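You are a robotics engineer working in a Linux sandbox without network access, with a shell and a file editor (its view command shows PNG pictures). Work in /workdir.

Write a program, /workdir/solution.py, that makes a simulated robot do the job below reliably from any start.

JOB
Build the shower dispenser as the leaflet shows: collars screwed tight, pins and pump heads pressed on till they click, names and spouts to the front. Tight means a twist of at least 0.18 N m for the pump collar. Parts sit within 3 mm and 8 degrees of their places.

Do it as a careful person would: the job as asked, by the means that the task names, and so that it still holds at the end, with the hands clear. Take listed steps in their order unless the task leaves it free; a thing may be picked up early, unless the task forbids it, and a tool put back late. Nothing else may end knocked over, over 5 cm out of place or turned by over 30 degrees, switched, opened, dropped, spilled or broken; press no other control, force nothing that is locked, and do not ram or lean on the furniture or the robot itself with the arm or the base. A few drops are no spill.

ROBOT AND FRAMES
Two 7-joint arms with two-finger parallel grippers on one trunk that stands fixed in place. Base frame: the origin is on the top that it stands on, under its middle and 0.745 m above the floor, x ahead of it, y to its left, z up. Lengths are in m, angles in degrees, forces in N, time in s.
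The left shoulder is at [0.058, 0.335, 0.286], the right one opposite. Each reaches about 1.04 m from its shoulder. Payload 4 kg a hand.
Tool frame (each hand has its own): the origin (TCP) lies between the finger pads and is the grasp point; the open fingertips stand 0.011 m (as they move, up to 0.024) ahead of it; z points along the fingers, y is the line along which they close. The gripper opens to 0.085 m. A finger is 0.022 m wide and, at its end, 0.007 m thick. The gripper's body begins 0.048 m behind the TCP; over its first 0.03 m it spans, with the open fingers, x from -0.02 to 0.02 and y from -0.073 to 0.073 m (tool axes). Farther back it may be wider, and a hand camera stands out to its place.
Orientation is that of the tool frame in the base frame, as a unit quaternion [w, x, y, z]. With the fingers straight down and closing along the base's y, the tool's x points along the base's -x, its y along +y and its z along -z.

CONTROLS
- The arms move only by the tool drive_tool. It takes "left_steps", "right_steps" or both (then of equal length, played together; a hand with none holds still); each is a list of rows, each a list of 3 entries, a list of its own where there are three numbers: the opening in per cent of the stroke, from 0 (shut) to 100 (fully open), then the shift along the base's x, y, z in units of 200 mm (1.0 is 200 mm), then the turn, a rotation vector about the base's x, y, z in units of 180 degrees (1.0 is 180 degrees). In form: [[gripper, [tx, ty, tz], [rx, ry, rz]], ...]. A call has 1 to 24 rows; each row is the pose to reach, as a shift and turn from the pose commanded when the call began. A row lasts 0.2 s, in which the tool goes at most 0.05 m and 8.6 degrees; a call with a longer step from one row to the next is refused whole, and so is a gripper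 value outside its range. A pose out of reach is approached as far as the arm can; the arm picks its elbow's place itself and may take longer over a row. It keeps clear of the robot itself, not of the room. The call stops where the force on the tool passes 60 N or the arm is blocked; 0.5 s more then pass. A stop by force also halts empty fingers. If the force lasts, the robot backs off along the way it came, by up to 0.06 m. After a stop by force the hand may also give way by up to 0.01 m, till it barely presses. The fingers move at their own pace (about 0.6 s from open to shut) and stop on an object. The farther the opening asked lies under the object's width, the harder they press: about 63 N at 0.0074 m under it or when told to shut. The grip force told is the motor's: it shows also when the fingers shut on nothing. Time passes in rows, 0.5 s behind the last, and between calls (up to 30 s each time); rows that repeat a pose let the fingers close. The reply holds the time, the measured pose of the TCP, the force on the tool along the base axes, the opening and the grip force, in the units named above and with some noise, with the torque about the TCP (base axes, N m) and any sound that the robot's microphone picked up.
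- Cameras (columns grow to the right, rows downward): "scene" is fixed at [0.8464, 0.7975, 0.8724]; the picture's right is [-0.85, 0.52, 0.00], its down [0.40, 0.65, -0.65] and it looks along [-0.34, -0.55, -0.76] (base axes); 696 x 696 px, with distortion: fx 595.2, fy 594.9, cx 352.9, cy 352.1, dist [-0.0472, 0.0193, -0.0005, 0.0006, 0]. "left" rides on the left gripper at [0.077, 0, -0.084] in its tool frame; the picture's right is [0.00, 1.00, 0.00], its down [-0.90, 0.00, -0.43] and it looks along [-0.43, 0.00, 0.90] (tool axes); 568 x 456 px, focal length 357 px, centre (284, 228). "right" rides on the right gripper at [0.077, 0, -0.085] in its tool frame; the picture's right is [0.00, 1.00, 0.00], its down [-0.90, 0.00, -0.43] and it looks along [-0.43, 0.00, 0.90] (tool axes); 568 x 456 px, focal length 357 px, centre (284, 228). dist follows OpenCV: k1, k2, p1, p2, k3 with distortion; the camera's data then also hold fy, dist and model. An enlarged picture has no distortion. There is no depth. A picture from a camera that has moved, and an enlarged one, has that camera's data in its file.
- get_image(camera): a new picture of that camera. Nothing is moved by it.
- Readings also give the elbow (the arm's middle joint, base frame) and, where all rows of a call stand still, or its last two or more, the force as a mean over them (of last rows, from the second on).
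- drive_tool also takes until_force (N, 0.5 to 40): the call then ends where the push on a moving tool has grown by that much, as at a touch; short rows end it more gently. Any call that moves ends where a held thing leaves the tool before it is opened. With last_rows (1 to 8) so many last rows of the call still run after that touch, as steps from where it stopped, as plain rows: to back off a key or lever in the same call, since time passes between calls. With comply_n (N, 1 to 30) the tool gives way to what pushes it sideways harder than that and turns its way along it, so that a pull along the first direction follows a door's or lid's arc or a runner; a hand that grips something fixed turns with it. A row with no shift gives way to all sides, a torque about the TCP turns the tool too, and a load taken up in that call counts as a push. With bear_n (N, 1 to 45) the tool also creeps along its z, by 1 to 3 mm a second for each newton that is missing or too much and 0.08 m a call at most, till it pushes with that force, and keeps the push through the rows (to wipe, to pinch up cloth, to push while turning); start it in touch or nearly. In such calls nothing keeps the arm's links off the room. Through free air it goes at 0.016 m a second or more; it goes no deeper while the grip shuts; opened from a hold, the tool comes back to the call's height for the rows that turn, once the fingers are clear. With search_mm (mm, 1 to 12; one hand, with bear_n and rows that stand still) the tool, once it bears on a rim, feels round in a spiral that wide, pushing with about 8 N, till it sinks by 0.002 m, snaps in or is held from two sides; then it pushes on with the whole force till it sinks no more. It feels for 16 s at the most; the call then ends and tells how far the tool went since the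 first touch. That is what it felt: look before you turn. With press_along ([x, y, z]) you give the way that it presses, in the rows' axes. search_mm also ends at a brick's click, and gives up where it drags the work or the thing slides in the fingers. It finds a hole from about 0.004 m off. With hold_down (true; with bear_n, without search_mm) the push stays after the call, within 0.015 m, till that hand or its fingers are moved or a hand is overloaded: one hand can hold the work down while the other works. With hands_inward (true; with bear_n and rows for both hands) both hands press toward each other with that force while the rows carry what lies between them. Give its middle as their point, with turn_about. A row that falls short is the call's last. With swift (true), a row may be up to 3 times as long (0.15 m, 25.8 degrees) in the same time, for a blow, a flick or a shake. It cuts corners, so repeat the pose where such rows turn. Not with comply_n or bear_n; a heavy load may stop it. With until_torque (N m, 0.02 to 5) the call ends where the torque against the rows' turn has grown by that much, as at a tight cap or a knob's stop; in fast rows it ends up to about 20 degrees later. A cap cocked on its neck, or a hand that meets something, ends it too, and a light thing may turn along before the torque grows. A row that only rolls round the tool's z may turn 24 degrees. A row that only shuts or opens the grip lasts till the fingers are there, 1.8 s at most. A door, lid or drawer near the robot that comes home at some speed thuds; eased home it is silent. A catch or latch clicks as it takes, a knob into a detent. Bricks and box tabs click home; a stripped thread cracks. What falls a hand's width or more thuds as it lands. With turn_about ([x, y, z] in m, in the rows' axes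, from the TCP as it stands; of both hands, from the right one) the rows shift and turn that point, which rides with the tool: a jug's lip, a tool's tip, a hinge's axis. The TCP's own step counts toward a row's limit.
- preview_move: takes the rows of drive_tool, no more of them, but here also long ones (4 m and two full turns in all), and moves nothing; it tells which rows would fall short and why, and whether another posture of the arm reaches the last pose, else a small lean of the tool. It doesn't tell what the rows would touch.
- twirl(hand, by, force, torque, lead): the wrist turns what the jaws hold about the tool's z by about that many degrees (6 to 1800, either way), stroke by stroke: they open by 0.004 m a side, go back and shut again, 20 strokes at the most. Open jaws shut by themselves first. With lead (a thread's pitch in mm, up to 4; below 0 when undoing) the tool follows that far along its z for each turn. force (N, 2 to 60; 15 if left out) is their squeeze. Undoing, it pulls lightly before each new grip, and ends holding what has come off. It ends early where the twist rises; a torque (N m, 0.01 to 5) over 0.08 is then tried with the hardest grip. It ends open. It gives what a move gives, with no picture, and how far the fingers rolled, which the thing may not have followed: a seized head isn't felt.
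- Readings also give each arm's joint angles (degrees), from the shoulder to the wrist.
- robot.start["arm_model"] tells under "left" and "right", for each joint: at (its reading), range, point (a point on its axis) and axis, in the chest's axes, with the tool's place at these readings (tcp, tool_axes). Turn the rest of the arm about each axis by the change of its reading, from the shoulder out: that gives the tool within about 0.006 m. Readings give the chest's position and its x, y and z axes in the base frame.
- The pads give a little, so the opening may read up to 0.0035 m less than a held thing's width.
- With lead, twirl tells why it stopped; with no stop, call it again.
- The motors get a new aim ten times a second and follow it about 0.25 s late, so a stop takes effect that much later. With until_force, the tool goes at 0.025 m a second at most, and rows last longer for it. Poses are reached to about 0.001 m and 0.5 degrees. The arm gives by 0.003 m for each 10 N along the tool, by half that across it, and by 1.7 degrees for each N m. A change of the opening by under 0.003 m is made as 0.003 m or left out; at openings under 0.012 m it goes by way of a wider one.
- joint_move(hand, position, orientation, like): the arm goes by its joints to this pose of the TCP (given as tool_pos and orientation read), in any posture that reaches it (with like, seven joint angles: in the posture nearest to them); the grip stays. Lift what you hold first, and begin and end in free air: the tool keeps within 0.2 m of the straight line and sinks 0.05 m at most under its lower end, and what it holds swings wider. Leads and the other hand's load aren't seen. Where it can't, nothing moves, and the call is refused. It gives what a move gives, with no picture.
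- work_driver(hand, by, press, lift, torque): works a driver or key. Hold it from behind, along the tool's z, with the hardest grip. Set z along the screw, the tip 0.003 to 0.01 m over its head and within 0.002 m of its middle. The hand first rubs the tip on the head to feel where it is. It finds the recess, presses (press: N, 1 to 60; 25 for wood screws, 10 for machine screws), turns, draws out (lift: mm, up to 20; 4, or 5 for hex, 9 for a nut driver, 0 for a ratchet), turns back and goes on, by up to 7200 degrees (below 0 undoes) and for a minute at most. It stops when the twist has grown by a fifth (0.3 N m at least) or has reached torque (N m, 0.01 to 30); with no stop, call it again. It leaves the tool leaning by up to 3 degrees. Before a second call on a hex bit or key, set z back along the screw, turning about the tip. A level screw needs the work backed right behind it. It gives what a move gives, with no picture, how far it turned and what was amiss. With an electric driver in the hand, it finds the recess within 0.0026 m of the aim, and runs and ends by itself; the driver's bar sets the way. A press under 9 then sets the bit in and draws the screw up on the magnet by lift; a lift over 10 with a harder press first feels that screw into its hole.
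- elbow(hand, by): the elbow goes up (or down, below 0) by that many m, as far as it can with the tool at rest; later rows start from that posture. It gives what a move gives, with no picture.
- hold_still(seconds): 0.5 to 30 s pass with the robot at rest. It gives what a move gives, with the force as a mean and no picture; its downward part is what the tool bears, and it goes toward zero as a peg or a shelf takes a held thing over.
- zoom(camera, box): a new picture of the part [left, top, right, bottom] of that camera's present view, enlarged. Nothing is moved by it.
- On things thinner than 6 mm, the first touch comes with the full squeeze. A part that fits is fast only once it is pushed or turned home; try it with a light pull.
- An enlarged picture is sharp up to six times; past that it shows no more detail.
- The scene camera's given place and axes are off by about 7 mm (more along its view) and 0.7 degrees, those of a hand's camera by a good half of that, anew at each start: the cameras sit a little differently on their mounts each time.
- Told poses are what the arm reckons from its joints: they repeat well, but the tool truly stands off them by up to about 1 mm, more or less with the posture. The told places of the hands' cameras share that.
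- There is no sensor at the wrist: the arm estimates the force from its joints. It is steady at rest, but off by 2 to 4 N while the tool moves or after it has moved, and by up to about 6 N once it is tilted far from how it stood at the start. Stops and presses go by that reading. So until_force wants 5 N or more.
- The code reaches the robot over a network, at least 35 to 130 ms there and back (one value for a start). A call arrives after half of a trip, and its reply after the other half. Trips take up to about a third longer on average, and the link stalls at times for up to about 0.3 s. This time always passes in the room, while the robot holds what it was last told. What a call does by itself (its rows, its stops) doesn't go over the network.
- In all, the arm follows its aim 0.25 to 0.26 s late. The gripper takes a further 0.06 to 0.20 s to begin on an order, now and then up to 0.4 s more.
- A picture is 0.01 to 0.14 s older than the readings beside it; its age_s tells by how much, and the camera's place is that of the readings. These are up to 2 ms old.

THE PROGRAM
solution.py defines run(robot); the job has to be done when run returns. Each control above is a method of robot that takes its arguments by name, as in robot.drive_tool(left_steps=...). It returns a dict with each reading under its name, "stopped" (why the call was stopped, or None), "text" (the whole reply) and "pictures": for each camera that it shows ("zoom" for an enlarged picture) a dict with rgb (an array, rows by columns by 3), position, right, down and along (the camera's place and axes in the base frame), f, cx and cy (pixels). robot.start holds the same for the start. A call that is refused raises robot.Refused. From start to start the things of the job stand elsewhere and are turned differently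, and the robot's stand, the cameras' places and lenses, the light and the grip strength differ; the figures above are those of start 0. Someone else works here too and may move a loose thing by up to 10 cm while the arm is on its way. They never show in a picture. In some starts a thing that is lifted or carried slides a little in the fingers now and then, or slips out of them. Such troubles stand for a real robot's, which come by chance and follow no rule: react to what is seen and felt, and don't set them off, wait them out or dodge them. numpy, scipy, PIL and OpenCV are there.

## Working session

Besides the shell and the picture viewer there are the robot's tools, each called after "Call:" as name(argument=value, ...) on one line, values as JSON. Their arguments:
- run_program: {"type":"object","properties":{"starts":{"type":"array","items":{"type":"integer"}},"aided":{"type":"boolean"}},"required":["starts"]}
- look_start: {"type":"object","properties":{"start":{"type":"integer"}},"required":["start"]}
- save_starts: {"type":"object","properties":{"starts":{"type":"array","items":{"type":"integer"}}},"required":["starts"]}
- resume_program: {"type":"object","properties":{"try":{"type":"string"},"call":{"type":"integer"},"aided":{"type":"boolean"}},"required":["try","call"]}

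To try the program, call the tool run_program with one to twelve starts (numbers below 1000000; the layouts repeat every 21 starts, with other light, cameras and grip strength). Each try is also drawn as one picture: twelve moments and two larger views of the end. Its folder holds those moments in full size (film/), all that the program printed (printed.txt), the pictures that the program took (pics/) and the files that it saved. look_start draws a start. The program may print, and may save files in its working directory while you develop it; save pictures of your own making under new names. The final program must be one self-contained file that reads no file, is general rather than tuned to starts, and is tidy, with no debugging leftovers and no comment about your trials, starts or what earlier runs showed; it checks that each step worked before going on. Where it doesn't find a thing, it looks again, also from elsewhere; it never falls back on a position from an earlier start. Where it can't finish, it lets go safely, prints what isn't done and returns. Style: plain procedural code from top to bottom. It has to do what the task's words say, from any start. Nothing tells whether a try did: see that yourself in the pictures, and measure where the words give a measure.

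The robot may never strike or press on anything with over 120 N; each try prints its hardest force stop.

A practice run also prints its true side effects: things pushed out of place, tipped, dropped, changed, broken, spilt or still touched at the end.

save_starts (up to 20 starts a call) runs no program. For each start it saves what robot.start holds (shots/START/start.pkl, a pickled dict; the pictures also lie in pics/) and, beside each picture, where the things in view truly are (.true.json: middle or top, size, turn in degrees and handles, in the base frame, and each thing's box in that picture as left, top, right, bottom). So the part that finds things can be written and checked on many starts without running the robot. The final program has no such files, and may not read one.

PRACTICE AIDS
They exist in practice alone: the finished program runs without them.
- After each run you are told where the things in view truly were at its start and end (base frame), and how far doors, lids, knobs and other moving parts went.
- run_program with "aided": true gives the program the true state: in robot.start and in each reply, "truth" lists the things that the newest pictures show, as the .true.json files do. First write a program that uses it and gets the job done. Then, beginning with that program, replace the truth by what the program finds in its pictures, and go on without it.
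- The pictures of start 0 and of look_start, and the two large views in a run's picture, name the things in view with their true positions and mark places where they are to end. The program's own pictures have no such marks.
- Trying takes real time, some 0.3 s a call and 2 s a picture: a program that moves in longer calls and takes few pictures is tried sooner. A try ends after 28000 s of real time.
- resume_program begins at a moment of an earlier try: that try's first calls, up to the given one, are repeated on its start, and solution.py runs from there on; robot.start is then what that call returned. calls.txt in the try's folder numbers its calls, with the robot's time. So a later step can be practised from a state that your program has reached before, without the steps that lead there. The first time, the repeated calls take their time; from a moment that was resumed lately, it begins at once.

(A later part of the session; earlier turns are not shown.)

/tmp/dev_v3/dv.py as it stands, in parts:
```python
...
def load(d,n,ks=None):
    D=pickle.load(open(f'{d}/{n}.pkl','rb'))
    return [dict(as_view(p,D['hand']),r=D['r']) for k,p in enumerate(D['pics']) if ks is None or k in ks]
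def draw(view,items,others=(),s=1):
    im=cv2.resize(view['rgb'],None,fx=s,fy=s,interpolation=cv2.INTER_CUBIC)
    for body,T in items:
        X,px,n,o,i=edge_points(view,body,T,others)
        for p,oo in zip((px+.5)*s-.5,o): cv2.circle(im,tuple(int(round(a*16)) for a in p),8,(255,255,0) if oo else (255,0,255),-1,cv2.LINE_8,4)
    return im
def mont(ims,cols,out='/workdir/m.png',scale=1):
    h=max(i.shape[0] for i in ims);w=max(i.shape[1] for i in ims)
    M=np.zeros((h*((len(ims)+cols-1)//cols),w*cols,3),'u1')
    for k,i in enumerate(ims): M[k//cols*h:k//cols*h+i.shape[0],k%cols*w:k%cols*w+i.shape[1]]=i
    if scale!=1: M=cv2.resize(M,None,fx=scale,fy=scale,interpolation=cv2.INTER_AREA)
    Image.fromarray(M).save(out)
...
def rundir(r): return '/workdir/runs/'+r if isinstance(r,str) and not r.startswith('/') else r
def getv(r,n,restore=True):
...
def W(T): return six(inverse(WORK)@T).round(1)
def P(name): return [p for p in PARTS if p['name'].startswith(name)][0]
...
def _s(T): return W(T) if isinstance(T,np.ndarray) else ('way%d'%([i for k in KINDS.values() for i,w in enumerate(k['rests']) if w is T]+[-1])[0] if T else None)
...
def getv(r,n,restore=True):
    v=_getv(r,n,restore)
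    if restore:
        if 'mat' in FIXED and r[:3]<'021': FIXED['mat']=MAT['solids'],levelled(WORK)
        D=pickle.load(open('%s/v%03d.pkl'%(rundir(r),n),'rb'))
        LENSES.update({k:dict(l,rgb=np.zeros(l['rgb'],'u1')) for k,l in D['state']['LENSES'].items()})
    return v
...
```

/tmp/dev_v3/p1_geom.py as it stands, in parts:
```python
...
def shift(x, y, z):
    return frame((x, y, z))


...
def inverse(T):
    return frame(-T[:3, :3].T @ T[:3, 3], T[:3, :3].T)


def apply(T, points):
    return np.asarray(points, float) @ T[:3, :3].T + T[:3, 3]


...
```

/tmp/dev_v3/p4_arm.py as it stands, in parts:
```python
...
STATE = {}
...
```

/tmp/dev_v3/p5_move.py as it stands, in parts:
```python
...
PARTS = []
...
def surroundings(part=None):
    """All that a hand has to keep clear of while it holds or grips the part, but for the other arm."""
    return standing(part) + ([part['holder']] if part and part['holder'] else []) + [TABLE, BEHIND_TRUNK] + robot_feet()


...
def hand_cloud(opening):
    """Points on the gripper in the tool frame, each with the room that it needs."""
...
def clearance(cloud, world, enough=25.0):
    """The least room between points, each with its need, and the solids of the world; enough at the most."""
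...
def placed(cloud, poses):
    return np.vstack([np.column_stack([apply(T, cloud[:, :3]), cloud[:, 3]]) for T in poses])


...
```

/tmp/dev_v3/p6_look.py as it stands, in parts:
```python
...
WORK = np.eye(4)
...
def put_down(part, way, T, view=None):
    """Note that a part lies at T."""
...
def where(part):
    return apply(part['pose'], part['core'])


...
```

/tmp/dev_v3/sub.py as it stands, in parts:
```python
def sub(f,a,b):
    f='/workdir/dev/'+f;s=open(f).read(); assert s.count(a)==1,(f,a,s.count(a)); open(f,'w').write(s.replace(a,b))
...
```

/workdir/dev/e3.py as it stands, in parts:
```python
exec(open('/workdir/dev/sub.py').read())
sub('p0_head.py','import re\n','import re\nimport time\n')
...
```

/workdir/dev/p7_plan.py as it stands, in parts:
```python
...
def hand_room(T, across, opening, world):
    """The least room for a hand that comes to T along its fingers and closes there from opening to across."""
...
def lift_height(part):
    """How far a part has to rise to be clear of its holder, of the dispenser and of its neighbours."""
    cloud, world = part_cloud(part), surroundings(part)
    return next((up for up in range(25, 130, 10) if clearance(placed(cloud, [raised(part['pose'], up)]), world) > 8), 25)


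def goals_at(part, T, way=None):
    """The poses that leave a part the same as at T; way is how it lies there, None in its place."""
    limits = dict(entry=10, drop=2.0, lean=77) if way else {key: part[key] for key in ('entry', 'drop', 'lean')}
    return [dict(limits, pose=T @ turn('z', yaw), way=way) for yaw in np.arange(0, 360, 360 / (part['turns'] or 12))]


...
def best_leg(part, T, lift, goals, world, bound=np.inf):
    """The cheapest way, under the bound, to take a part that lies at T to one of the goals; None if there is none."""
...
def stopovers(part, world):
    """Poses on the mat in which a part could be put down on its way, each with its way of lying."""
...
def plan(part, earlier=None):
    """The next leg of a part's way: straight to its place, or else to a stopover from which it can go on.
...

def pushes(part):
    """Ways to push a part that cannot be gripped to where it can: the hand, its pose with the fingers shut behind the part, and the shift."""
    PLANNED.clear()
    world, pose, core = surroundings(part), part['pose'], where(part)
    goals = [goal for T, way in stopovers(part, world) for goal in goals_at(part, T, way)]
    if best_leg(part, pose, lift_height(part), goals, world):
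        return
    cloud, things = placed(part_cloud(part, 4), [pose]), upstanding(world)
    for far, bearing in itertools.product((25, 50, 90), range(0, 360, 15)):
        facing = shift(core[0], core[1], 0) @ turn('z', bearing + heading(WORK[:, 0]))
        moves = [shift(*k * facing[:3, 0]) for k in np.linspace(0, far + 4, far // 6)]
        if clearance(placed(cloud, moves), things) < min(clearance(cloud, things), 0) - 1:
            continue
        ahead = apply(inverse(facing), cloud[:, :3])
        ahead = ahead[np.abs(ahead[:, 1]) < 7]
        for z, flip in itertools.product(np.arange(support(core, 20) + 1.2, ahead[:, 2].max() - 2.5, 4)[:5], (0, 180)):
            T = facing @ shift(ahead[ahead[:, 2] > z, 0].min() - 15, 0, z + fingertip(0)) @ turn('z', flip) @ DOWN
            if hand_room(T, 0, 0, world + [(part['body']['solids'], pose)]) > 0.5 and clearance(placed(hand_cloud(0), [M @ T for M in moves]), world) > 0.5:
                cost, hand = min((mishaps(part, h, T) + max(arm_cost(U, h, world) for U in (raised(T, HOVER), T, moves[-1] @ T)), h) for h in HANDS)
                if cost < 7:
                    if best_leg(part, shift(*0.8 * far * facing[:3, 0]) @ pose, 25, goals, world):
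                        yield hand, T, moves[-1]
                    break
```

```bash
cd /workdir; cat dev/p2_parts.py; cat dev/p5_move.py
```

```text
# ---------------------------------------------------------------- the kit
# The work frame lies on the mat under the middle pocket: x points to the dispenser's front, y along its bar.

MAT_TOP = 12.0
POCKETS = {'green': -62.0, 'orange': 0.0, 'blue': 62.0}
SIDES = (-1, 1)
DOWN = turn('y', 180)

MAT = shape([box(-80, 210, -391, 391, -MAT_TOP, 0)], 12)
MAT_RIM = shape(MAT['solids'], 3)
TABLE_FRONT = 255.0
BASE = shape(
    [box(-28.8, 85.7, -111.8, 111.8, 0, 5.6), box(34.9, 86, -95, 95, 5.6, 11), box(37.6, 83.5, -91.2, 91.2, 5.6, 11, cut=True),
     box(23, 27, -111.8, 111.8, 5.6, 33.8), box(-28.8, -23, -111.8, 111.8, 5.6, 51.7)]
    + [s for k in SIDES for s in (box(-23, 23, k * 85, k * 111.8, 5.6, 69.5), rod(9.8, 69.5, 88.8, 0, k * 100), box(-23, 23, k * 23, k * 39, 5.6, 33.6),
                                  rod(4.4, 87.6, 88.8, 0, k * 100, cut=True), rod(3.4, 86, 87.6, 0, k * 100, cut=True))]
    + [s for k in SIDES for y in POCKETS.values() for s in (box(27, 35.8, y + k * 22.8, y + k * 25.9, 5.6, 25.8),
                                                            box(33.2, 35.8, y + k * 19.8, y + k * 22.8, 5.6, 25.8))])
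STOPS = [box(x, x + 26, k * 96, k * 121, 0, 8) for x in (-38, 69) for k in SIDES] + [box(-28.8, 85.7, -111.8, 111.8, -12, 5.6)]
LEAFLET = shape([box(-5, 0, -210, 210, 0, 297)]
                + [box(-1, 0, y + 1, y + 100, z + 1, z + 86, cut=True) for y in (-202, -101, 0, 101) for z in (8, 95, 182)], 8)
LEANING = turn('y', -30)
TRUNK = [rod(55, 0, 100), box(-130, 45, -35, 35, 50, 105), rod(28, 100, 1200, -20)]


def rest(pose, holder=(), by_holder=False):
    """A way for a part to lie: its pose over the surface, the wooden holder under it in the part's frame, and whether that is the plainer to see."""
    return dict(pose=pose, holder=list(holder), by_holder=by_holder)


def kind(solids, core, turns, rests, grips, step, keep=None, **facts):
    """core is a point in the part's bulk; turns tells how many turns about z leave it the same, 0 for a round part.

    A grip is a point between the pads, a turn that takes y to the closing line, the width, and how far the fingertips reach past the point.
    Among the facts: entry is how far over its place the part begins to be guided, drop how far over it it may be let go, play how far
    over it it may seem when it sits there, and lean how far the tool may lean as it puts the part in. aim_back is how far past its place
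    the hand's camera would lead it. A part that clicks or is screwed stops at rests_at till then; one that clicks may be on a rim till it
    is lower than caught. A part that covers hides the one that it goes onto, tilts are the slants at which it can hang by one end,
    and detail is its shape with edges that are too many or too alike to fit it by.
    """
    body = dict(shape(solids, step, keep), core=np.array(core, float))
    for way in rests:
        way['body'] = both = shape(solids + [s for s in way['holder'] if s['edges']], step, keep)
        depth = np.max([depth_in(s, both['P'] + both['radius'][:, None] * both['n1']) for s in solids], 0)
        both.update(dict(own=depth < -3) if way['by_holder'] else dict(own=depth > -0.05, core=body['core']))
    usual = dict(squeeze=8, play=2.7, aim_back=0.4, rests_at=0, clicks=False, covers=False, tilts=(), detail=body)
    return dict({**usual, **facts}, body=body, core=body['core'], size=float(np.linalg.norm(body['hi'] - body['lo'])),
                turns=turns, rests=rests, anyhow=dict(rest(None), body=body), grips=grips)


def lying(height, tilt=90, axis='y'):
    return rest(shift(0, 0, height) @ turn(axis, tilt))


UPRIGHT = np.eye(4)
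ALONG_X, ALONG_Y, ALONG_Z = turn('z', 90), np.eye(4), turn('x', 90)
ALL_ROUND = [turn('z', yaw) for yaw in range(0, 180, 30)]
LABEL_ROWS = [19, 21, 23]
PIN_TUBE = [rod(6.5, -23, 0)]
GRID = [box(-18, 18, -86, 86, 15, 21)] + [box(k * 15, k * 18, -86, 86, 0, 15) for k in SIDES]
SLOTS = [box(-15, 15, y - 2.8, y + 2.8, 15, 21, cut=True) for y in np.linspace(-79.3, 79.3, 18)]
KINDS = dict(
    trough=kind([box(-22, 22, -90, 90, 0, 3)]
                + [s for k in SIDES for s in (box(k * 19, k * 22, -90, 90, 3, 16), box(-19, 19, k * 87, k * 90, 3, 16))],
                (0, 0, 8), 2, [rest(UPRIGHT), lying(16, 180), lying(22), lying(90, 90, 'x')],
                [((k * 20.5, y, 12), ALONG_X, 3, 4) for y in (12, -12, 35, -35, 60, -60) for k in SIDES]
                + [((x, y, 8), line, across, 4) for x, line, across in ((0, ALONG_X, 44), (14, ALONG_Z, 16), (-14, ALONG_Z, 16)) for y in (0, 72, -72)],
                3, entry=6, drop=3, play=1.9, lean=16),
    grid=kind(GRID + [SLOTS[k] for k in (0, 1, 6, 11, 16, 17)], (0, 0, 15), 2, [rest(UPRIGHT), lying(21, 180), lying(18), lying(86, 90, 'x')],
              [((0, y, 16), ALONG_X, 36, 4) for y in (0, 20, -20, 42, -42, 62, -62)]
              + [((0, y, 8), ALONG_X, 36, 4) for y in (0, 70, -70)]
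              + [((k * 11, y, 10.5), ALONG_Z, 21, 4) for k in SIDES for y in (0, 70, -70)],
              3, entry=13, drop=9, lean=16, covers=True, tilts=(-4.3, 4.3), detail=shape(GRID + SLOTS, 3)),
    plate=kind([box(-2.5, 2.5, -22, 22, 0, 30, 0.8)], (0, 0, 18), 1,
               [rest(UPRIGHT, [box(i * 2.9, i * 8, k * 11, k * 19, 0, 9, edges=False) for i in SIDES for k in SIDES]), lying(2.5), lying(22, 90, 'x')],
               [((0, y, z), ALONG_X, 5, 4) for y, z in ((0, 25), (0, 5), (17, 15), (-17, 15))] + [((0, 0, z), ALONG_Y, 44, 4) for z in (24, 15, 6)]
               + [((0, y, 15), ALONG_Z, 30, 4) for y in (0, 14, -14)], 1.2, entry=22, drop=8, lean=76, tilts=(-24, -12, 12, 24)),
    bottle=kind([box(-22, 22, -22, 22, 0, 82, 2.5), rod(11, 82, 103.2), rod(7.5, 102, 103.2, cut=True)], (0, 0, 45), 4, [rest(UPRIGHT), lying(22)],
                [((0, 0, z), line, 44, 12) for z in (68, 52, 16) for line in (ALONG_X, ALONG_Y)],
                2, lambda P: (np.hypot(P[:, 0], P[:, 1]) > 14) | (P[:, 2] > 88), entry=64, drop=3, lean=46, squeeze=5),
    bar=kind([box(-17.9, 17.9, -111.9, 111.9, 0, 5.9)] + [rod(13.4, 4.9, 5.9, 0, y, cut=True) for y in POCKETS.values()]
             + [rod(4.5, 4.9, 5.9, 0, k * 100, cut=True) for k in SIDES], (0, 0, 3), 2,
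             [rest(shift(0, 0, 10), [box(-20, 20, k * 79, k * 87, -10, 0, edges=False) for k in SIDES]), rest(UPRIGHT)],
             [((0, y, 3), ALONG_X, 36, 3.5) for y in (0, 31, -31, 85, -85)] + [((k * 12, 0, 3), ALONG_Z, 6, 4) for k in SIDES], 2.5, entry=22, drop=4, lean=16),
    pin=kind([rod(7.5, 0, 11), rod(6, 11, 12.5), rod(3, -20, 0, fillet=1)], (0, 0, 6), 0,
             [rest(shift(0, 0, 23), PIN_TUBE), lying(7.5), lying(12.5, 180)],
             [((0, 0, z), line, across, 4.5) for z, across in ((6, 15), (8, 15), (-12, 6)) for line in ALL_ROUND] + [((0, 0, -3.7), ALONG_Z, 32.5, 4.5)],
             1, entry=21, drop=10, play=4.2, lean=61, rests_at=7, clicks=True, caught=18),
    pump=kind([rod(10.5, 0, 1.3), rod(6, 1.3, 20, fillet=0.8), rod(3.5, 20, 31, fillet=1), rod(7, -29, 0), rod(5, -35, -29, edges=False), rod(2.5, -96, -29)],
              (0, 0, 10), 0, [rest(shift(0, 0, 98), [rod(11.1, -98, 0)], True), lying(10.5, 85.2)],
              [((0, 0, z), line, across, 8) for z, across in ((12, 12), (-15, 14)) for line in ALL_ROUND] + [((0, 0, z), ALONG_Y, 5, 4) for z in (-52, -82)],
              1.5, lambda P: np.abs(P[:, 2] + 33.5) > 5, entry=96, drop=12, play=3.5, lean=61),
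    collar=kind([rod(14.5, 0, 19), rod(13.3, 19, 20), rod(6.4, 17, 20, cut=True), rod(11.8, 0, 17, cut=True)], (0, 0, 12), 0,
                [rest(UPRIGHT), lying(20, 180), lying(14.5)], [((0, 0, 11), line, 29, 7) for line in ALL_ROUND] + [((0, 0, 10), ALONG_Z, 20, 7)],
                1.2, entry=46, drop=10, play=4.2, lean=61, rests_at=7),
    head=kind([rod(12, 0, 10), rod(13, 10, 18.3, fillet=2.5), box(0, 50, -3.4, 3.4, 12.3, 16.8, 1), rod(2.2, 8.3, 12.3, 46.5, edges=False), rod(5, 0, 1.3, cut=True)],
              (0, 0, 11), 1, [rest(UPRIGHT), lying(18.3, 180), lying(13, 90, 'x'), lying(13, -90, 'x')],
              [((0, 0, 11), turn('z', yaw), 26, 7) for yaw in (0, 30, -30)]
              + [((0, 0, 9.2), ALONG_Z, 18.3, 7), ((18.5, 0, 14.5), ALONG_X, 63, 5), ((31, 0, 14.5), ALONG_Y, 6.8, 4), ((31, 0, 14.5), ALONG_Z, 4.5, 4)],
              1.2, entry=11, drop=7.4, play=4.2, lean=61, rests_at=7, clicks=True, caught=8.4, aim_back=1.0),
    tube=kind([rod(6.5, 0, 23), rod(3.6, 21, 23, cut=True)], (0, 0, 12), 0, [rest(UPRIGHT)], [], 1))


def new_part(name, kind_name, colour, place=None, onto=None):
    return dict(KINDS[kind_name], name=name, kind=kind_name, colour=colour, place=place, onto=onto,
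                pose=None, rest=None, holder=None, grip=None, lost_near=None, fast=False, done=False, failed=[], mistaken=[])


def kit():
    """The parts in the leaflet's order, each with its place in the work frame and the part that it goes onto."""
    trough = new_part('drip trough', 'trough', 'white', shift(60.4, 0, 6))
    parts = [trough, new_part('drip grid', 'grid', 'black', shift(60.4, 0, 9), trough)]
    parts += [new_part(c + ' name plate', 'plate', c, shift(30.05, y, 12)) for c, y in POCKETS.items()]
    row = [new_part(c + ' bottle', 'bottle', c, shift(0, y, 6)) for c, y in POCKETS.items()]
    parts += row + [new_part('locking bar', 'bar', 'black', shift(0, 0, 89))]
    parts += [new_part(name + ' pin', 'pin', 'red', shift(0, y, 95)) for name, y in (('first', -100), ('second', 100))]
    for name, colour, z in (('pump', 'white', 111.3), ('collar', 'chrome', 95), ('head', 'black', 132)):
        layer = [new_part('%s of the %s bottle' % (name, c), name, colour, shift(0, POCKETS[c], z), onto) for c, onto in zip(POCKETS, row)]
        parts, row = parts + layer, layer if name == 'pump' else row
    return parts


# ---------------------------------------------------------------- the gripper

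MOUNT = frame((76.75, 0, -85), Rotation.from_euler('zyx', [90, -25.5, 0], degrees=True).as_matrix())
STROKE = 85.0


def fingertip(opening):
    """How far the fingertips stand ahead of the tool point."""
    return float(np.sqrt(57.15 ** 2 - (opening / 2 - 6) ** 2) - 33.1)


def fingers(opening):
    g, tip = opening / 2, fingertip(opening)
    return [s for k in SIDES for s in (
        box(-11, 11, k * g, k * (g + 6.7), tip - 37.5, tip), box(-7.5, 7.5, k * (g + 6.7), k * (g + 12.7), tip - 38, tip - 7),
        box(-19.5, 19.5, k * g, k * (g + 14), tip - 58, tip - 38), box(-14, 14, k * (g + 14), k * (g + 31), tip - 60, tip - 40),
        box(-19.5, 19.5, 0, k * max(g + 31, 62), -100, max(tip - 58, -48)))]


HAND = [rod(39, -170, -98), box(-55, -30, -14, 14, -122, -83), box(35, 99, -14, 14, -122, -83), box(35, 79, -47, 47, -168, -139)]


def pads(opening):
    """The finger pads without their rounded corners and their hidden backs."""
    g, tip = opening / 2 + 0.05, fingertip(opening)
    return shape([box(-11, 11, k * g, k * (g + 6.6), tip - 37.5, tip) for k in SIDES], 1.0,
                 lambda P: ~((P[:, 2] > tip - 4) & (np.abs(P[:, 0]) > 7)) & ~((np.abs(P[:, 1]) > g + 2) & (P[:, 0] < 10) & (P[:, 2] < tip - 1)))
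# ---------------------------------------------------------------- what stands where

FIXED = {}
PARTS = []
CLOUDS = {}
TABLE = [box(-1500, 1500, -1500, 1500, -100, 0)], np.eye(4)
BEHIND_TRUNK = [box(-1000, -20, -28, 28, 0, 1200)], np.eye(4)


def standing(*skip):
    """Solids and poses of all that is known to stand on the table, but for the given parts and their holders."""
    rest_of_kit = [p for p in PARTS if not any(p is s for s in skip)]
    return (list(FIXED.values()) + [(p['body']['solids'], p['pose']) for p in rest_of_kit if p['pose'] is not None]
            + [p['holder'] for p in rest_of_kit if p['holder']])


def support(point, margin=0.0):
    """The height of the mat or the table under a point, with the mat taken as wider by a margin."""
    mat, (x, y, _) = MAT['solids'][0], apply(inverse(FIXED['mat'][1]), point)
    return MAT_TOP if mat['lo'][0] - margin < x < mat['hi'][0] + margin and abs(y) < mat['hi'][1] + margin else 0.0


def arm_points(hand, q):
    """Points along the upper arm, the forearm and the wrist for rows of joint angles."""
    T, points, _ = forward(hand, q)
    knots = [points[:, 1], points[:, 3], points[:, 5], T[:, :3, 3] - 200 * T[:, :3, 2]]
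    spans = (np.linspace(0.35, 1, 7), np.linspace(0.1, 1, 8), np.linspace(0.3, 1, 3))
    return np.concatenate([a + k * (b - a) for a, b, span in zip(knots, knots[1:], spans) for k in span])


def arm_solids(hand):
    links = [box(x - 45, x + 45, y - 45, y + 45, z - 45, z + 45) for x, y, z in arm_points(hand, joints(hand))]
    return [(links, np.eye(4)), (HAND + fingers(width(hand)), tool(hand))]


def robot_feet():
    return [(TRUNK, np.eye(4))] + [([rod(48, 0, 330, *arm['shoulder'][:2])], np.eye(4)) for arm in ARMS.values()]


def surroundings(part=None):
    """All that a hand has to keep clear of while it holds or grips the part, but for the other arm."""
    return standing(part) + ([part['holder']] if part and part['holder'] else []) + [TABLE, BEHIND_TRUNK] + robot_feet()


def obstacles(hand, part=None):
    return surroundings(part) + arm_solids(HANDS[hand == 'left'])


def hand_cloud(opening):
    """Points on the gripper in the tool frame, each with the room that it needs."""
    key = round(opening * 2) / 2
    if key not in CLOUDS:
        solids = fingers(key)
        tips = [s for s in solids if s['hi'][2] > fingertip(key) - 10]
        groups = (skin(tips, 3.5), 0), (skin([s for s in solids if s['hi'][2] < fingertip(key) - 10], 8), 2), (skin(HAND, 12), 6)
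        CLOUDS[key] = np.vstack([np.column_stack([points, np.full(len(points), need)]) for points, need in groups])
    return CLOUDS[key]


def clearance(cloud, world, enough=25.0):
    """The least room between points, each with its need, and the solids of the world; enough at the most."""
    least, low, high = enough, (cloud[:, :3] - cloud[:, 3:]).min(0), (cloud[:, :3] + cloud[:, 3:]).max(0)
    for solids, T in world:
        hull = bounds(solids)
        reach = apply(T, corners(hull))
        if (reach.min(0) > high + least).any() or (reach.max(0) < low - least).any():
            continue
        near = cloud[cloud[:, 2] - cloud[:, 3] < reach[:, 2].max() + least]
        local = apply(inverse(T), near[:, :3])
        close = -depth_in(hull, local) - near[:, 3] < least
        if close.any():
            least = min(least, *((-depth_in(s, local[close]) - near[close, 3]).min() for s in solids if not s['cut']))
    return float(least)


def distances(points, world):
    """How far each point is from the nearest solid of the world, or 50 mm at the most."""
    least = np.full(len(points), 50.0)
    for solids, T in world:
        local = apply(inverse(T), points)
        if depth_in(bounds(solids), local).max() > -50:
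            least = np.min([least] + [-depth_in(s, local) for s in solids if not s['cut']], 0)
    return least


def part_cloud(part, step=6):
    points = skin(part['body']['solids'], step)
    return np.column_stack([points, np.zeros(len(points))])


def placed(cloud, poses):
    return np.vstack([np.column_stack([apply(T, cloud[:, :3]), cloud[:, 3]]) for T in poses])


def arm_cloud(hand, q):
    points = arm_points(hand, q)
    return np.column_stack([points, np.full(len(points), 60)])


# ---------------------------------------------------------------- moving

def drive(hand, poses, **options):
    """Lead the tool through the poses, one a row. Gives why it was stopped, or None."""
    arm = ARMS[hand]
    for row in range(0, len(poses), 24):
        aim, chunk = arm['aim'], poses[row:row + 24]
        rows = [[float(np.clip(arm['opening'] / STROKE * 100, 0, 100)), ((T[:3, 3] - aim[:3, 3]) / 200).tolist(),
                 (rotvec(T[:3, :3] @ aim[:3, :3].T) / np.pi).tolist()] for T in chunk]
        stopped = command('drive_tool', **{hand + '_steps': rows}, **options)['stopped']
        arm['aim'] = tool(hand) if stopped else chunk[-1]
        if stopped:
            return stopped
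    return None


def glide(hand, T, pace=35.0, **options):
    """Go straight to T, by pace mm a row."""
    start = ARMS[hand]['aim']
    far, turned = gap(start, T)
    count = int(max(far / pace, turned / 7)) + 1
    return drive(hand, [between(start, T, (k + 1) / count) for k in range(count)], **options)


def set_opening(hand, opening):
    ARMS[hand]['opening'] = float(np.clip(opening, 0, STROKE))
    drive(hand, [ARMS[hand]['aim']])


def open_to(hand, opening):
    if abs(opening - ARMS[hand]['opening']) > 2:
        set_opening(hand, opening)


def joint_path(a, b):
    return a + np.linspace(0, 1, int(np.abs(b - a).max() / 3) + 4)[:, None] * (b - a)


def stages(hand, a, b):
    """Postures that part the way from a to b so that the arm keeps to it: it would not where a way bows, sinks or sways a load."""
    poses = forward(hand, joint_path(a, b))[0]
    places, ups, shares = poses[:, :3, 3], poses[:, 2, :3], np.linspace(0, 1, len(poses))[:, None]
    bow = np.linalg.norm(places - places[0] - shares * (places[-1] - places[0]), axis=1).max()
    arc = np.radians(angle(ups[0], ups[-1]) + 0.1)
    sway = max(map(angle, ups, np.sin(arc - shares * arc) * ups[0] + np.sin(shares * arc) * ups[-1]))
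    if bow > 140 or places[:, 2].min() < places[[0, -1], 2].min() - 30 or sway > 4 and STATE['reply'][hand + '_gripper_force'] > 5:
        return stages(hand, a, (a + b) / 2) + stages(hand, (a + b) / 2, b)
    return [b]


def swing(hand, goal, halvings=2):
    """Go by the joints to the posture goal, in halves where the way is refused. Gives why it was stopped, or None."""
    for q in stages(hand, joints(hand), goal):
        T = forward(hand, q)[0][0]
        x, y, z, w = Rotation.from_matrix(T[:3, :3]).as_quat()
        try:
            stopped = command('joint_move', hand=hand, position=(T[:3, 3] / 1000).tolist(), orientation=[w, x, y, z], like=q.tolist())['stopped']
            ARMS[hand]['aim'] = tool(hand) if stopped else T
            STATE['bumps'] += 'blocked' in str(stopped)
        except STATE['robot'].Refused:
            stopped = (swing(hand, (q + joints(hand)) / 2, halvings - 1) or swing(hand, q, halvings - 1)) if halvings else 'refused'
        if stopped:
            return stopped
    return None


def lifted(hand, q, level):
    """The posture like q with the tool at the level, drawn in toward the shoulder as far as its reach asks."""
    arm, T = ARMS[hand], forward(hand, q)[0][0]
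    if level < T[2, 3] + 1:
        return q
    goal = raised(T, level - T[2, 3])
    wrist = goal[:3, 3] - arm['lengths'][2] * goal[:3, 2] - arm['shoulder']
    spare = np.sqrt(max((arm['lengths'][:2].sum() - 10) ** 2 - wrist[2] ** 2, 0)) - np.linalg.norm(wrist[:2])
    goal[:2, 3] += min(spare, 0) * unit(wrist[:2])
    for share in (0.33, 0.67, 1):
        q = settle(hand, np.atleast_2d(q), between(T, goal, share), 2)[0]
    return q


def way_room(hand, a, b, cloud, world):
    """The least room on the way by the joints from posture a to posture b."""
    path = joint_path(a, b)
    if room(hand, b) < min(room(hand, a), 1) - 0.1:
        return -100.0
    least = clearance(arm_cloud(hand, path), world)
    return least if least < 0 else min(least, clearance(placed(cloud, forward(hand, path)[0]), world))


def route(hand, start, ends, cloud, world, levels):
    """The postures over the start and over one of the ends between which the arm can swing; None if there are none."""
    best, found = 2.0, None
    for (up, down), end in itertools.product(levels, ends):
        a, b = lifted(hand, start, up), lifted(hand, end, down)
        least = way_room(hand, a, b, cloud, world)
        if least > best and min(way_room(hand, start, a, cloud, world), way_room(hand, b, end, cloud, world)) > -6:
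            best, found = least, (a, b)
            if least > 16:
                break
    return found


def ways_out(hand, cloud, world):
    """Roomy postures near the present one, on the way to which the arm gets no nearer to what cramps it."""
    def rooms(q):
        points = np.vstack([arm_cloud(hand, q), placed(cloud, forward(hand, q)[0])])
        return np.array([clearance(points, [thing], 20.0) for thing in world])

    start, chance = joints(hand), np.random.default_rng(0)
    least = np.minimum(rooms(start), 6) - 3
    for spread in np.linspace(8, 35, 400):
        q = start + chance.normal(0, spread, 7)
        if room(hand, q) > 10 and way_room(hand, q, q, cloud, world) > 15 and (rooms(joint_path(start, q)) > least).all():
            yield q


def travel(hand, T, part=None):
    """Bring the tool to T over all that is known, with the part that it holds. Tells whether it got there."""
    world, start = obstacles(hand, part), joints(hand)
    cloud = hand_cloud(width(hand))[::3]
    if part:
        cloud = np.vstack([cloud, placed(part_cloud(part, 8), [part['grip']])])
    far, turned = gap(tool(hand), T)
    if far < 90 and turned < 25:
        end = settle(hand, start[None], T)[0]
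        if room(hand, end) > 8 and way_room(hand, start, end, cloud, world) > (2 if far < 25 else 6):
            return not glide(hand, T)
    ends, costs = postures(hand, T)
    ends = ends[np.argsort(costs + np.abs(ends - start).max(1) / 150)]
    ends = [q for q in ends[:12] if clearance(arm_cloud(hand, q), world) > 0][:4]
    levels = [(z, z) for z in (0, 110, 145) * bool(part) + (180, 220, 270, 330, 400, 480)] + [(220, 0), (0, 220), (400, 0), (0, 400)]
    for q in itertools.chain([start], itertools.islice(ways_out(hand, cloud, world), 6)) if ends else ():
        over = route(hand, q, ends, cloud, world, levels)
        if over:
            stopped = (q is not start and swing(hand, q) or over[0] is not q and glide(hand, forward(hand, over[0])[0][0])
                       or swing(hand, over[1]) or gap(ARMS[hand]['aim'], T)[0] > 0.5 and glide(hand, T))
            return not stopped
    return False


def park(hand):
    """Take an arm up and aside, out of the other arm's way and of the scene camera's view."""
    shoulder = ARMS[hand]['shoulder']
    T = shift(shoulder[0], shoulder[1], 430) @ turn('z', 70 * np.sign(shoulder[1])) @ shift(340, 0, 0) @ turn('z', 180) @ DOWN
    return gap(tool(hand), T)[0] < 5 or travel(hand, T)
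```

```bash
cd /workdir; cat > /tmp/t9.py <<'EOF'
exec(open('/workdir/dev/dv.py').read())
ims=[]
for r,n,name in (('022_start16',129,'locking bar'),('022_start17',185,'locking bar'),('022_start5',237,'pump of the orange'),('032_start80',322,'locking bar')):
    v=getv(r,n);p=P(name)
    print(r,W(p['pose']),p['holder'] and W(p['holder'][1]))
    for q in PARTS:
        if q['pose'] is not None and not q['done'] and np.linalg.norm(where(q)-where(p))<170: print('   ',q['name'],W(q['pose']))
    D=pickle.load(open('%s/v%03d.pkl'%(rundir(r),n),'rb'))
    for t in D['truth'] or []:
        if t['name']==('locking bar' if 'bar' in name else 'dosing pump'): print('truth',apply(inverse(WORK),np.array(t['centre'])*1000).round(1),t['tilt'],t['yaw'])
    ims.append(draw(v,[(p['body'],p['pose'])]))
mont(ims,2)
EOF
python /tmp/t9.py
```

```text
022_start16 [113.2  -0.2   9.2 179.1 -11.8 179.7] [ 155.9    0.3   10.    -0.     0.  -179.9]
    locking bar [113.2  -0.2   9.2 179.1 -11.8 179.7]
truth [114.1   0.6   7. ] 11 44.0
022_start17 [ 178.9    2.2   12.  -176.3    0.5   10.7] [155.3   0.1   9.4  -0.    0.   -0. ]
    locking bar [ 178.9    2.2   12.  -176.3    0.5   10.7]
truth [178.9   2.3   8.4] 3 100.0
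022_start5 [-122.1  203.1   -1.6    0.9   85.6   98.8] [-35.1 176.   97.    0.1   0.2   1.4]
    pump of the orange bottle [-122.1  203.1   -1.6    0.9   85.6   98.8]
    collar of the green bottle [ 30.2 175.8  -1.2   0.1   0.1   0. ]
    collar of the orange bottle [ 32.2 239.8  -1.1   0.1   0.1   0. ]
truth [-118.5  169.8   -5. ] 85 -36.0
truth [ -1.4 -62.1  77.5] 0 46.0
truth [-34.8 339.7  65.1] 0 45.0
032_start80 [123.7  -1.    5.6  -0.1 -19.    0. ] [155.5   0.5  10.   -0.   -0.1   0. ]
    locking bar [123.7  -1.    5.6  -0.1 -19.    0. ]
truth [122.9  -1.2   9. ] 19 90.0
```

View /workdir/m.png

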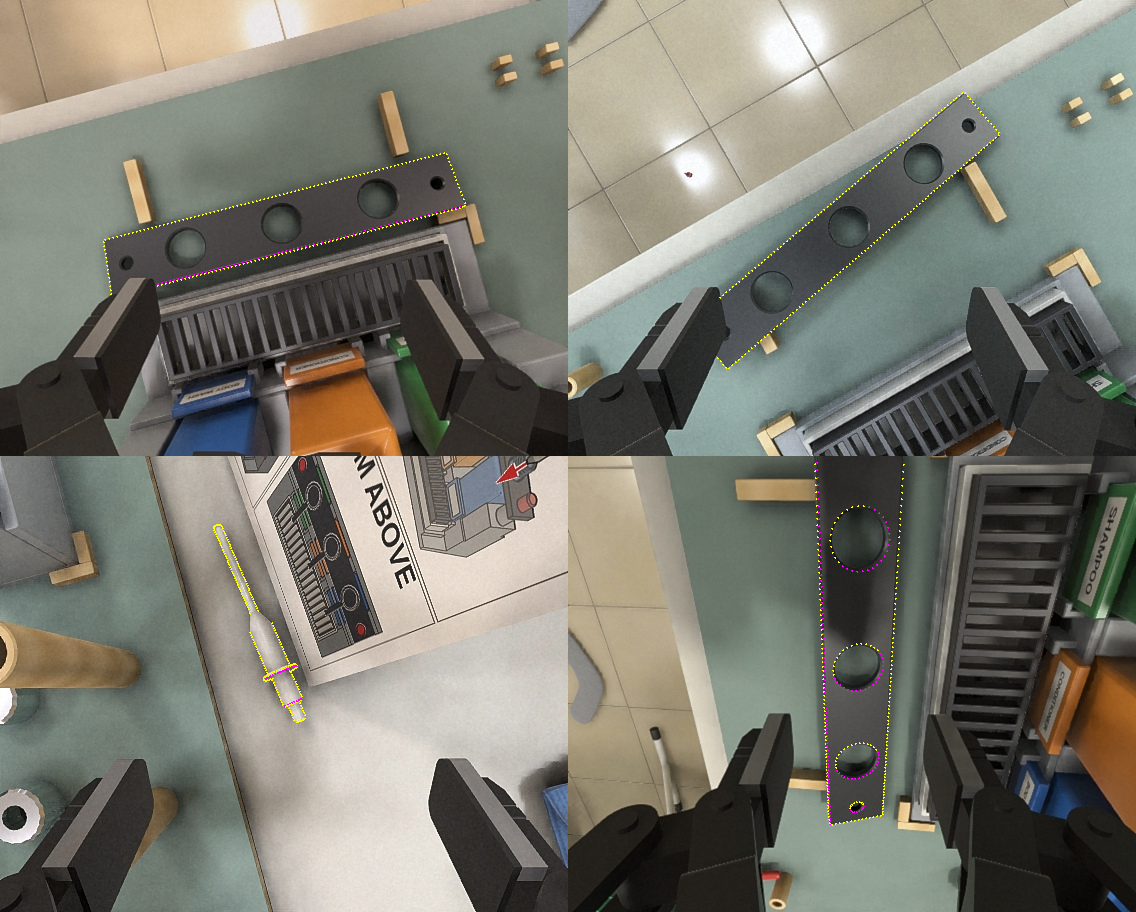

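```bash
cd /workdir; grep -n "def put_down" -A16 dev/p6_look.py; cat > /tmp/t8.py <<'EOF'
exec(open('/workdir/dev/dv.py').read())
import sys
def show(p):
    STATE['give_up']=1e9
    print('pose',W(p['pose']),_s(p['rest']))
    t=time.time();l=plan(p)
    print('plan',l and (l['hand'],'%.1f'%l['cost'],l['opening'],W(p['pose']@l['G']),W(l['goal']['pose']@l['G']),bool(l['goal']['way'])),'%.1fs'%(time.time()-t))
    t=time.time()
    if not l:
      for h,T,M in itertools.islice(pushes(p),3): print('push',h,W(T),(WORK[:3,:3].T@M[:3,3]).round(1),'%.1fs'%(time.time()-t))
    print('pushes %.1fs'%(time.time()-t))
for r,n,name in (('022_start16',129,'locking bar'),('022_start17',185,'locking bar'),('022_start5',237,'pump of the orange')):
    print('=====',r,n)
    getv(r,n);p=P(name);p['failed']=[]
    put_down(p,p['rest'],p['pose'])
    show(p)
EOF
timeout 550 python /tmp/t8.py
```

```text
331:def put_down(part, way, T, view=None):
332-    """Note that a part lies at T."""
333-    if way and way['holder'] and (not part['holder'] or way['holder'][0]['edges'] or gap(part['holder'][1], T)[0] < 15):
334-        part['holder'] = way['holder'], T
335-    if part['kind'] == 'bar' and T[2, 2] < 0:
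336-        T = tipped(part, T, 'x', 180)
337-    if part['kind'] == 'trough' and view and T[2, 2] < -0.8:
338-        closed, hollow = (agreement(view, part['body'], 'white', U, standing(part)) for U in (T, tipped(part, T, 'x', 180)))
339-        if hollow > closed - 0.08:
340-            way, T = way if way is part['anyhow'] else part['rests'][0], tipped(part, T, 'x', 180)
341-    if part['turns'] == 0:
342-        level = unit(np.cross([0, 0, 1] if abs(T[2, 2]) < 0.98 else -WORK[:3, 0], T[:3, 2]))
343-        T = frame(T[:3, 3], np.column_stack([np.cross(level, T[:3, 2]), level, T[:3, 2]]))
344-    part.update(pose=read_label(part, view, T) if view and part['kind'] == 'plate' else T, rest=way)
345-
346-
347-def where(part):
===== 022_start16 129
pose [112.   -0.1   3.3  -0.9 -11.8 179.7] way-1
plan None 1.5s
pushes 2.8s
===== 022_start17 185
pose [178.8   2.5   6.    3.7   0.5  10.7] way-1
plan ('left', '4.3', 52.0, array([179.3,   1.2,  28.3, 179.5,   3.7, -79.4]), array([   0. ,   -0. ,  111.3, -180. ,    0. ,  -90. ]), False) 0.0s
pushes 0.0s
===== 022_start5 237
pose [-122.1  203.1   -1.6    0.9   85.6   98.8] way1
plan None 1.9s
pushes 2.7s
```

```bash
cd /workdir; cat > /tmp/t8.py <<'EOF'
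exec(open('/workdir/dev/dv.py').read())
src=open('/workdir/dev/p7_plan.py').read()
i=src.index('def pushes')
s=src[i:].replace("        return\n","        print('grippable');return\n").replace("            continue\n","            print(far,bearing,'blocked',clearance(placed(cloud, moves), things),clearance(cloud, things));continue\n")
s=s.replace("            if hand_room(T, 0, 0","            print(far,bearing,z,flip,W(T),hand_room(T, 0, 0, world + [(part['body']['solids'], pose)]),clearance(placed(hand_cloud(0), [M @ T for M in moves]), world))\n            if hand_room(T, 0, 0").replace("                if cost < 7:","                print('cost',cost)\n                if cost < 7:")
exec(s)
for r,n,name in (('022_start16',129,'locking bar'),('022_start5',237,'pump of the orange')):
    print('=====',r,n)
    getv(r,n);p=P(name);p['failed']=[]
    put_down(p,p['rest'],p['pose'])
    print(len(list(stopovers(p,surroundings(p)))))
    print(list(itertools.islice(pushes(p),1)))
EOF
timeout 550 python /tmp/t8.py | grep -v blocked | head -70; timeout 550 python /tmp/t8.py | grep -E "^\S+ (90|270) blocked"
```

```text
===== 022_start16 129
0
25 90 13.2 0 [ 112.6 -127.2   24.6  180.     0.1  -90. ] 1.1999999729614412 1.1999999729614412
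cost 0.12061486590858311
25 270 13.2 0 [ 112.6  126.8   25.2 -180.    -0.1   90. ] 1.2000000171329077 1.2000000120881875
cost 0.4516326302605006
50 90 13.2 0 [ 112.6 -127.2   24.6  180.     0.1  -90. ] 1.1999999729614412 1.1999999729614412
cost 0.12061486590858311
50 270 13.2 0 [ 112.6  126.8   25.2 -180.    -0.1   90. ] 1.2000000171329077 1.2000000077392912
cost 0.45914175093583043
90 90 13.2 0 [ 112.6 -127.2   24.6  180.     0.1  -90. ] 1.1999999729614412 1.1999999729614412
cost 0.12061486590858311
90 270 13.2 0 [ 112.6  126.8   25.2 -180.    -0.1   90. ] 1.2000000171329077 1.2000000007810563
cost 0.471483971029153
[]
===== 022_start5 237
15
25 0 1.2 0 [-145.2  212.9   12.1  179.9   -0.1 -180. ] -14.346304423237186 -14.346304423237186
25 0 1.2 180 [-145.2  212.9   12.1 -179.9    0.1    0. ] -9.385899056263156 -9.385899056263156
25 0 5.2 0 [-145.2  212.9   16.1  179.9   -0.1 -180. ] -12.879643073147719 -14.392232925260117
25 0 5.2 180 [-145.2  212.9   16.1 -179.9    0.1    0. ] -8.4813244342062 -8.479531662083232
25 0 9.2 0 [-145.2  212.9   20.1  179.9   -0.1 -180. ] -14.312034225473639 -14.312034225473639
25 0 9.2 180 [-145.2  212.9   20.1 -179.9    0.1    0. ] -8.31770205690421 -8.31770205690421
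25 0 13.2 0 [-144.6  212.9   24.1  179.9   -0.1 -180. ] -13.188709302268322 -14.383494656082732
25 0 13.2 180 [-144.6  212.9   24.1 -179.9    0.1    0. ] -8.333766780203646 -8.333766780203646
25 15 1.2 0 [-144.3  207.3   12.   179.9   -0.1 -165. ] -14.437128294621544 -14.437128294621544
25 15 1.2 180 [-144.3  207.3   12.  -179.9    0.1   15. ] -9.612654316265122 -9.612654316265122
25 15 5.2 0 [-144.3  207.3   16.   179.9   -0.1 -165. ] -14.314554640441841 -14.366483457747265
25 15 5.2 180 [-144.3  207.3   16.  -179.9    0.1   15. ] -8.431813519670285 -8.431813519670285
25 15 9.2 0 [-144.3  207.3   20.   179.9   -0.1 -165. ] -14.43613581431616 -14.43613581431616
25 15 9.2 180 [-144.3  207.3   20.  -179.9    0.1   15. ] -8.469581790764693 -8.469581790764693
25 15 13.2 0 [-143.7  207.5   24.   179.9   -0.1 -165. ] -13.296162641656196 -14.498592172916688
25 15 13.2 180 [-143.7  207.5   24.  -179.9    0.1   15. ] -8.471919049306038 -8.471919049306038
25 30 1.2 0 [-148.1  198.7   12.   179.9   -0.  -150. ] -14.481628795939145 -14.481628795939145
25 30 1.2 180 [-148.1  198.7   12.  -179.9    0.    30. ] -12.454967213494669 -12.454967213494669
25 30 5.2 0 [-148.1  198.7   16.   179.9   -0.  -150. ] -14.47877781197235 -14.47877781197235
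25 30 5.2 180 [-148.1  198.7   16.  -179.9    0.    30. ] -10.45496721562742 -10.45496721562742
25 30 9.2 0 [-148.1  198.7   20.   179.9   -0.  -150. ] -14.223061585837456 -14.46414029776632
25 30 9.2 180 [-148.1  198.7   20.  -179.9    0.    30. ] -9.77710264258586 -9.77710264258586
25 30 13.2 0 [-147.7  198.9   24.   179.9   -0.  -150. ] -14.011592805858612 -14.367115853410738
25 30 13.2 180 [-147.7  198.9   24.  -179.9    0.    30. ] -8.907528433045997 -8.907528433045997
25 30 17.2 0 [-146.4  199.6   28.   179.9   -0.  -150. ] -14.222602097979447 -14.405481706054772
25 30 17.2 180 [-146.4  199.6   28.  -179.9    0.    30. ] -8.420450211306218 -8.420450211306218
25 45 1.2 0 [-144.2  192.1   12.   179.9   -0.  -135. ] -14.423257735214705 -14.423257735214705
25 45 1.2 180 [-144.2  192.1   12.  -179.9    0.    45. ] -10.12686934117248 -10.12686934117248
25 45 5.2 0 [-144.2  192.1   16.   179.9   -0.  -135. ] -14.33075351529179 -14.439132952091796
25 45 5.2 180 [-144.2  192.1   16.  -179.9    0.    45. ] -10.440750362530125 -10.440750362530125
25 45 9.2 0 [-144.2  192.1   20.   179.9   -0.  -135. ] -14.412512016228575 -14.412512016228575
25 45 9.2 180 [-144.2  192.1   20.  -179.9    0.    45. ] -10.311088804255007 -10.311088804255007
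25 45 13.2 0 [-144.   192.3   24.   179.9   -0.  -135. ] -13.827276135236346 -14.479472244011845
25 45 13.2 180 [-144.   192.3   24.  -179.9    0.    45. ] -10.360145043256765 -10.360145043256765
25 45 17.2 0 [-142.8  193.5   28.   179.9   -0.  -135. ] -14.474525013502529 -14.474525013502529
25 45 17.2 180 [-142.8  193.5   28.  -179.9    0.    45. ] -8.43212809643174 -8.43212809643174
25 60 1.2 0 [-139.9  184.5   12.   179.9    0.  -120. ] -13.090496190663004 -13.090496190663004
25 60 1.2 180 [-139.9  184.5   12.  -179.9   -0.    60. ] -10.474363968820981 -10.474363968820981
25 60 5.2 0 [-139.9  184.5   16.   179.9    0.  -120. ] -13.909503811469762 -13.909503811469762
25 60 5.2 180 [-139.9  184.5   16.  -179.9   -0.    60. ] -10.414106719445897 -10.414106719445897
25 60 9.2 0 [-139.9  184.4   20.   179.9    0.  -120. ] -11.909503813602527 -11.909503813602527
25 60 9.2 180 [-139.9  184.4   20.  -179.9   -0.    60. ] -10.199020962899056 -10.177534179358958
25 60 13.2 0 [-139.7  184.7   24.   179.9    0.  -120. ] -10.359568921415232 -10.49608507320994
25 60 13.2 180 [-139.7  184.7   24.  -179.9   -0.    60. ] -10.359568921415232 -10.496085073209883
25 60 17.2 0 [-137.4  188.6   28.   179.9    0.  -120. ] -10.054656741481878 -10.054656741481878
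25 60 17.2 180 [-137.4  188.6   28.  -179.9   -0.    60. ] -10.054656741481935 -10.054656741481935
25 75 1.2 0 [-135.6  167.6   12.   179.9    0.1 -105. ] -10.46250817120287 -10.46250817120287
25 75 1.2 180 [-135.6  167.6   12.  -179.9   -0.1   75. ] -10.46250817120287 -10.46250817120287
25 75 5.2 0 [-135.6  167.6   16.   179.9    0.1 -105. ] -10.316822554158563 -10.477098545459597
25 75 5.2 180 [-135.6  167.6   16.  -179.9   -0.1   75. ] -10.316822554158563 -10.47709854545954
25 75 9.2 0 [-135.6  167.6   20.   179.9    0.1 -105. ] -10.499705092584946 -10.468064732104907
25 75 9.2 180 [-135.6  167.6   20.  -179.9   -0.1   75. ] -10.499705092584946 -10.468064732104907
25 75 13.2 0 [-134.6  171.3   24.   179.9    0.1 -105. ] -10.38792775229092 -10.462539648178122Traceback (most recent call last):
  File "/tmp/t8.py", line 12, in <module>
    print(list(itertools.islice(pushes(p),1)))
          ~~~~^^^^^^^^^^^^^^^^^^^^^^^^^^^^^^^
  File "<string>", line 18, in pushes
BrokenPipeError: [Errno 32] Broken pipe
```

```bash
cd /workdir; cat > /tmp/e9.py <<'EOF'
exec(open('/workdir/dev/sub.py').read())
sub('p7_plan.py',"""    goals = [goal for T, way in stopovers(part, world) for goal in goals_at(part, T, way)]
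    if best_leg(part, pose, lift_height(part), goals, world):
        return
""","""    choices = goals_at(part, WORK @ part['place']), [goal for T, way in stopovers(part, world) for goal in goals_at(part, T, way)]
    if any(best_leg(part, pose, lift_height(part), goals, world) for goals in choices):
        return
""")
sub('p7_plan.py',"""if best_leg(part, shift(*0.8 * far * facing[:3, 0]) @ pose, 25, goals, world):""","""if any(best_leg(part, shift(*0.8 * far * facing[:3, 0]) @ pose, 25, goals, world) for goals in choices):""")
EOF
cat dev/sub.py; cd dev; python /tmp/e9.py; cd ..; cat > /tmp/t8.py <<'EOF'
exec(open('/workdir/dev/dv.py').read())
import sys
def show(p):
    STATE['give_up']=1e9
    print('pose',W(p['pose']),_s(p['rest']))
    t=time.time();l=plan(p)
    print('plan',l and (l['hand'],'%.1f'%l['cost'],l['opening'],W(p['pose']@l['G']),W(l['goal']['pose']@l['G']),bool(l['goal']['way'])),'%.1fs'%(time.time()-t))
    t=time.time()
    if not l:
      for h,T,M in itertools.islice(pushes(p),3): print('push',h,W(T),(WORK[:3,:3].T@M[:3,3]).round(1),'%.1fs'%(time.time()-t))
    print('pushes %.1fs'%(time.time()-t))
for r,n,name in (('022_start16',129,'locking bar'),('020_start5',226,'locking bar')):
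    print('=====',r,n)
    getv(r,n);p=P(name);p['failed']=[]
    put_down(p,p['rest'],p['pose'])
    show(p)
EOF
timeout 550 python /tmp/t8.py; grep -n "locking bar" runs/022_start16/log.txt | head -30 | cut -c1-190
```

```text
def sub(f,a,b):
    f='/workdir/dev/'+f;s=open(f).read(); assert s.count(a)==1,(f,a,s.count(a)); open(f,'w').write(s.replace(a,b))
def between_(f,a,b,new):
    f='/workdir/dev/'+f;s=open(f).read();i=s.index(a);j=s.index(b,i) if b else len(s);open(f,'w').write(s[:i]+new+s[j:])
===== 022_start16 129
pose [112.   -0.1   3.3  -0.9 -11.8 179.7] way-1
plan None 1.5s
push left [ 112.6 -127.2   24.6  180.     0.1  -90. ] [ 0.  29.   0.1] 2.0s
push left [ 112.6 -127.2   24.6  180.     0.1  -90. ] [ 0.  54.   0.1] 4.1s
push left [ 112.6 -127.2   24.6  180.     0.1  -90. ] [ 0.  94.   0.2] 6.7s
pushes 6.7s
===== 020_start5 226
pose [116.8  -0.5  -0.5   0.1  -0.1 179.5] way1
plan None 2.0s
push left [ 116.8 -127.4   24.4  180.    -0.1  -90. ] [-0.  54.  -0.1] 10.9s
push left [ 116.8  126.5   24.  -180.     0.1   90. ] [ -0.  -54.    0.1] 12.0s
push left [ 116.8 -127.4   24.4  180.    -0.1  -90. ] [-0.  94.  -0.1] 12.9s
pushes 12.9s
45:  40   45.0     recognise locking bar scene [564.76 -56.52  25.  ] 30 -> (0.96,way0,W[ 155.2   -0.1   10.     0.     0.1 -180. ]) cpu0.7
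46:  40   45.0    seek locking bar scene arr(28, 3) -> True cpu2.8
96:  53   45.0  locking bar W[ 155.2   -0.1   10.     0.     0.1 -180. ] [0] False
348: 335  404.2  ===== locking bar
349: 335  404.2  plan locking bar ('left', '4.0', 52.0, 'W[ 155.6   -0.9   32.2 -180.     0.1  -90.1]', 'W[   0.    -0.   111.3 -180.     0.   -90. ]', '0.0', False) cpu0.2
353: 340  410.3  inspect locking bar left -> True cpu0.2
355: 341  410.3  plan locking bar ('left', '4.0', 52.0, 'W[ 155.9    0.3   32.3 -180.     0.   -89.9]', 'W[   0.    -0.   111.3 -180.     0.   -90. ]', '0.0', False) cpu0.1
358: 348  419.4  take locking bar leg -> True cpu0.1
359: 350  421.8    INJECT locking bar swing u0.31 W[113.5   1.1 102.    0.1  -0.  180. ]
361: 351  423.2    MOVED drive_tool locking bar [114.   0. 105.] -> [114.   1.   7.] tilt 0 11 yaw 45.0 44.0 in tool [-0. -0. 98.] dist 117
362: 352  424.2   travel left W[   0.    -0.4  163.4 -180.     0.   -90. ] locking bar -> False cpu0.1
363: 352  424.2  put locking bar leg -> False cpu0.1
366: 356  431.9   TRUTH unknown locking bar [114.   1.   7.] 44.0 11 off 99
368: 357  431.9    recognise locking bar scene [535.97 -26.95  25.  ] 30 -> (0.94,way0,W[115.7   1.1  10.   -0.1  -0.  179.9]) cpu0.9
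369: 357  431.9   seek locking bar scene arr(28, 3) 0.72 True -> True cpu3.4
370: 357  431.9  find locking bar -> True cpu3.5
371: 357  431.9  plan locking bar ('left', '9.7', 52.0, 'W[ 116.    95.6   34.6 -180.    -0.1   89.9]', 'W[  0.   94.5 113.5 180.    0.   90. ]', '0.0', False) cpu3.3
376: 366  450.7   recognise locking bar left [537.51 -26.76  25.  ] 12 -> (0.82,way1,W[113.6  -1.4  -0.3  -0.1  -0.  179.5]) cpu0.4
377: 366  450.7   recognise locking bar left [537.51 -26.76  25.  ] 12 -> (0.72,way1,W[111.5  -0.4   0.   -0.1  -0.  178.8]) cpu0.4
378: 366  450.7   recognise_anyhow locking bar left [537.51 -26.76  25.  ] -> (0.50,way-1,W[124.3  48.6  28.   83.5  47.   84.9]) cpu7.7
379: 366  450.7   recognise_anyhow locking bar left [537.51 -26.76  25.  ] -> (0.68,way-1,W[118.1  -1.2  16.5 178.9 -11.6 179.6]) cpu7.3
381: 366  450.7  inspect locking bar left -> True cpu16.9
383: 368  468.4  plan locking bar None cpu2.0
385: 372  475.9  look_from [534.25 -26.5   14.94] 220 0 locking bar -> left cpu0.2
389: 378  480.5   recognise locking bar left [534.25 -26.5   14.94] 12 -> (0.83,way1,W[113.1   1.4   0.   -0.2  -0.  179.7]) cpu0.5
390: 378  480.5   recognise locking bar left [534.25 -26.5   14.94] 12 -> (0.87,way1,W[112.7   1.    0.3  -0.1  -0.  179.8]) cpu0.5
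392: 378  480.5  inspect locking bar left -> True cpu2.2
394: 380  483.4  plan locking bar None cpu2.1
396: 383  490.9  look_from [535.64 -24.94  15.42] 220 3 locking bar -> left cpu0.3
400: 389  495.5   recognise locking bar left [535.64 -24.94  15.42] 12 -> (0.59,way1,W[115.2   1.7   0.1  -0.1  -0.  178.8]) cpu0.7
```

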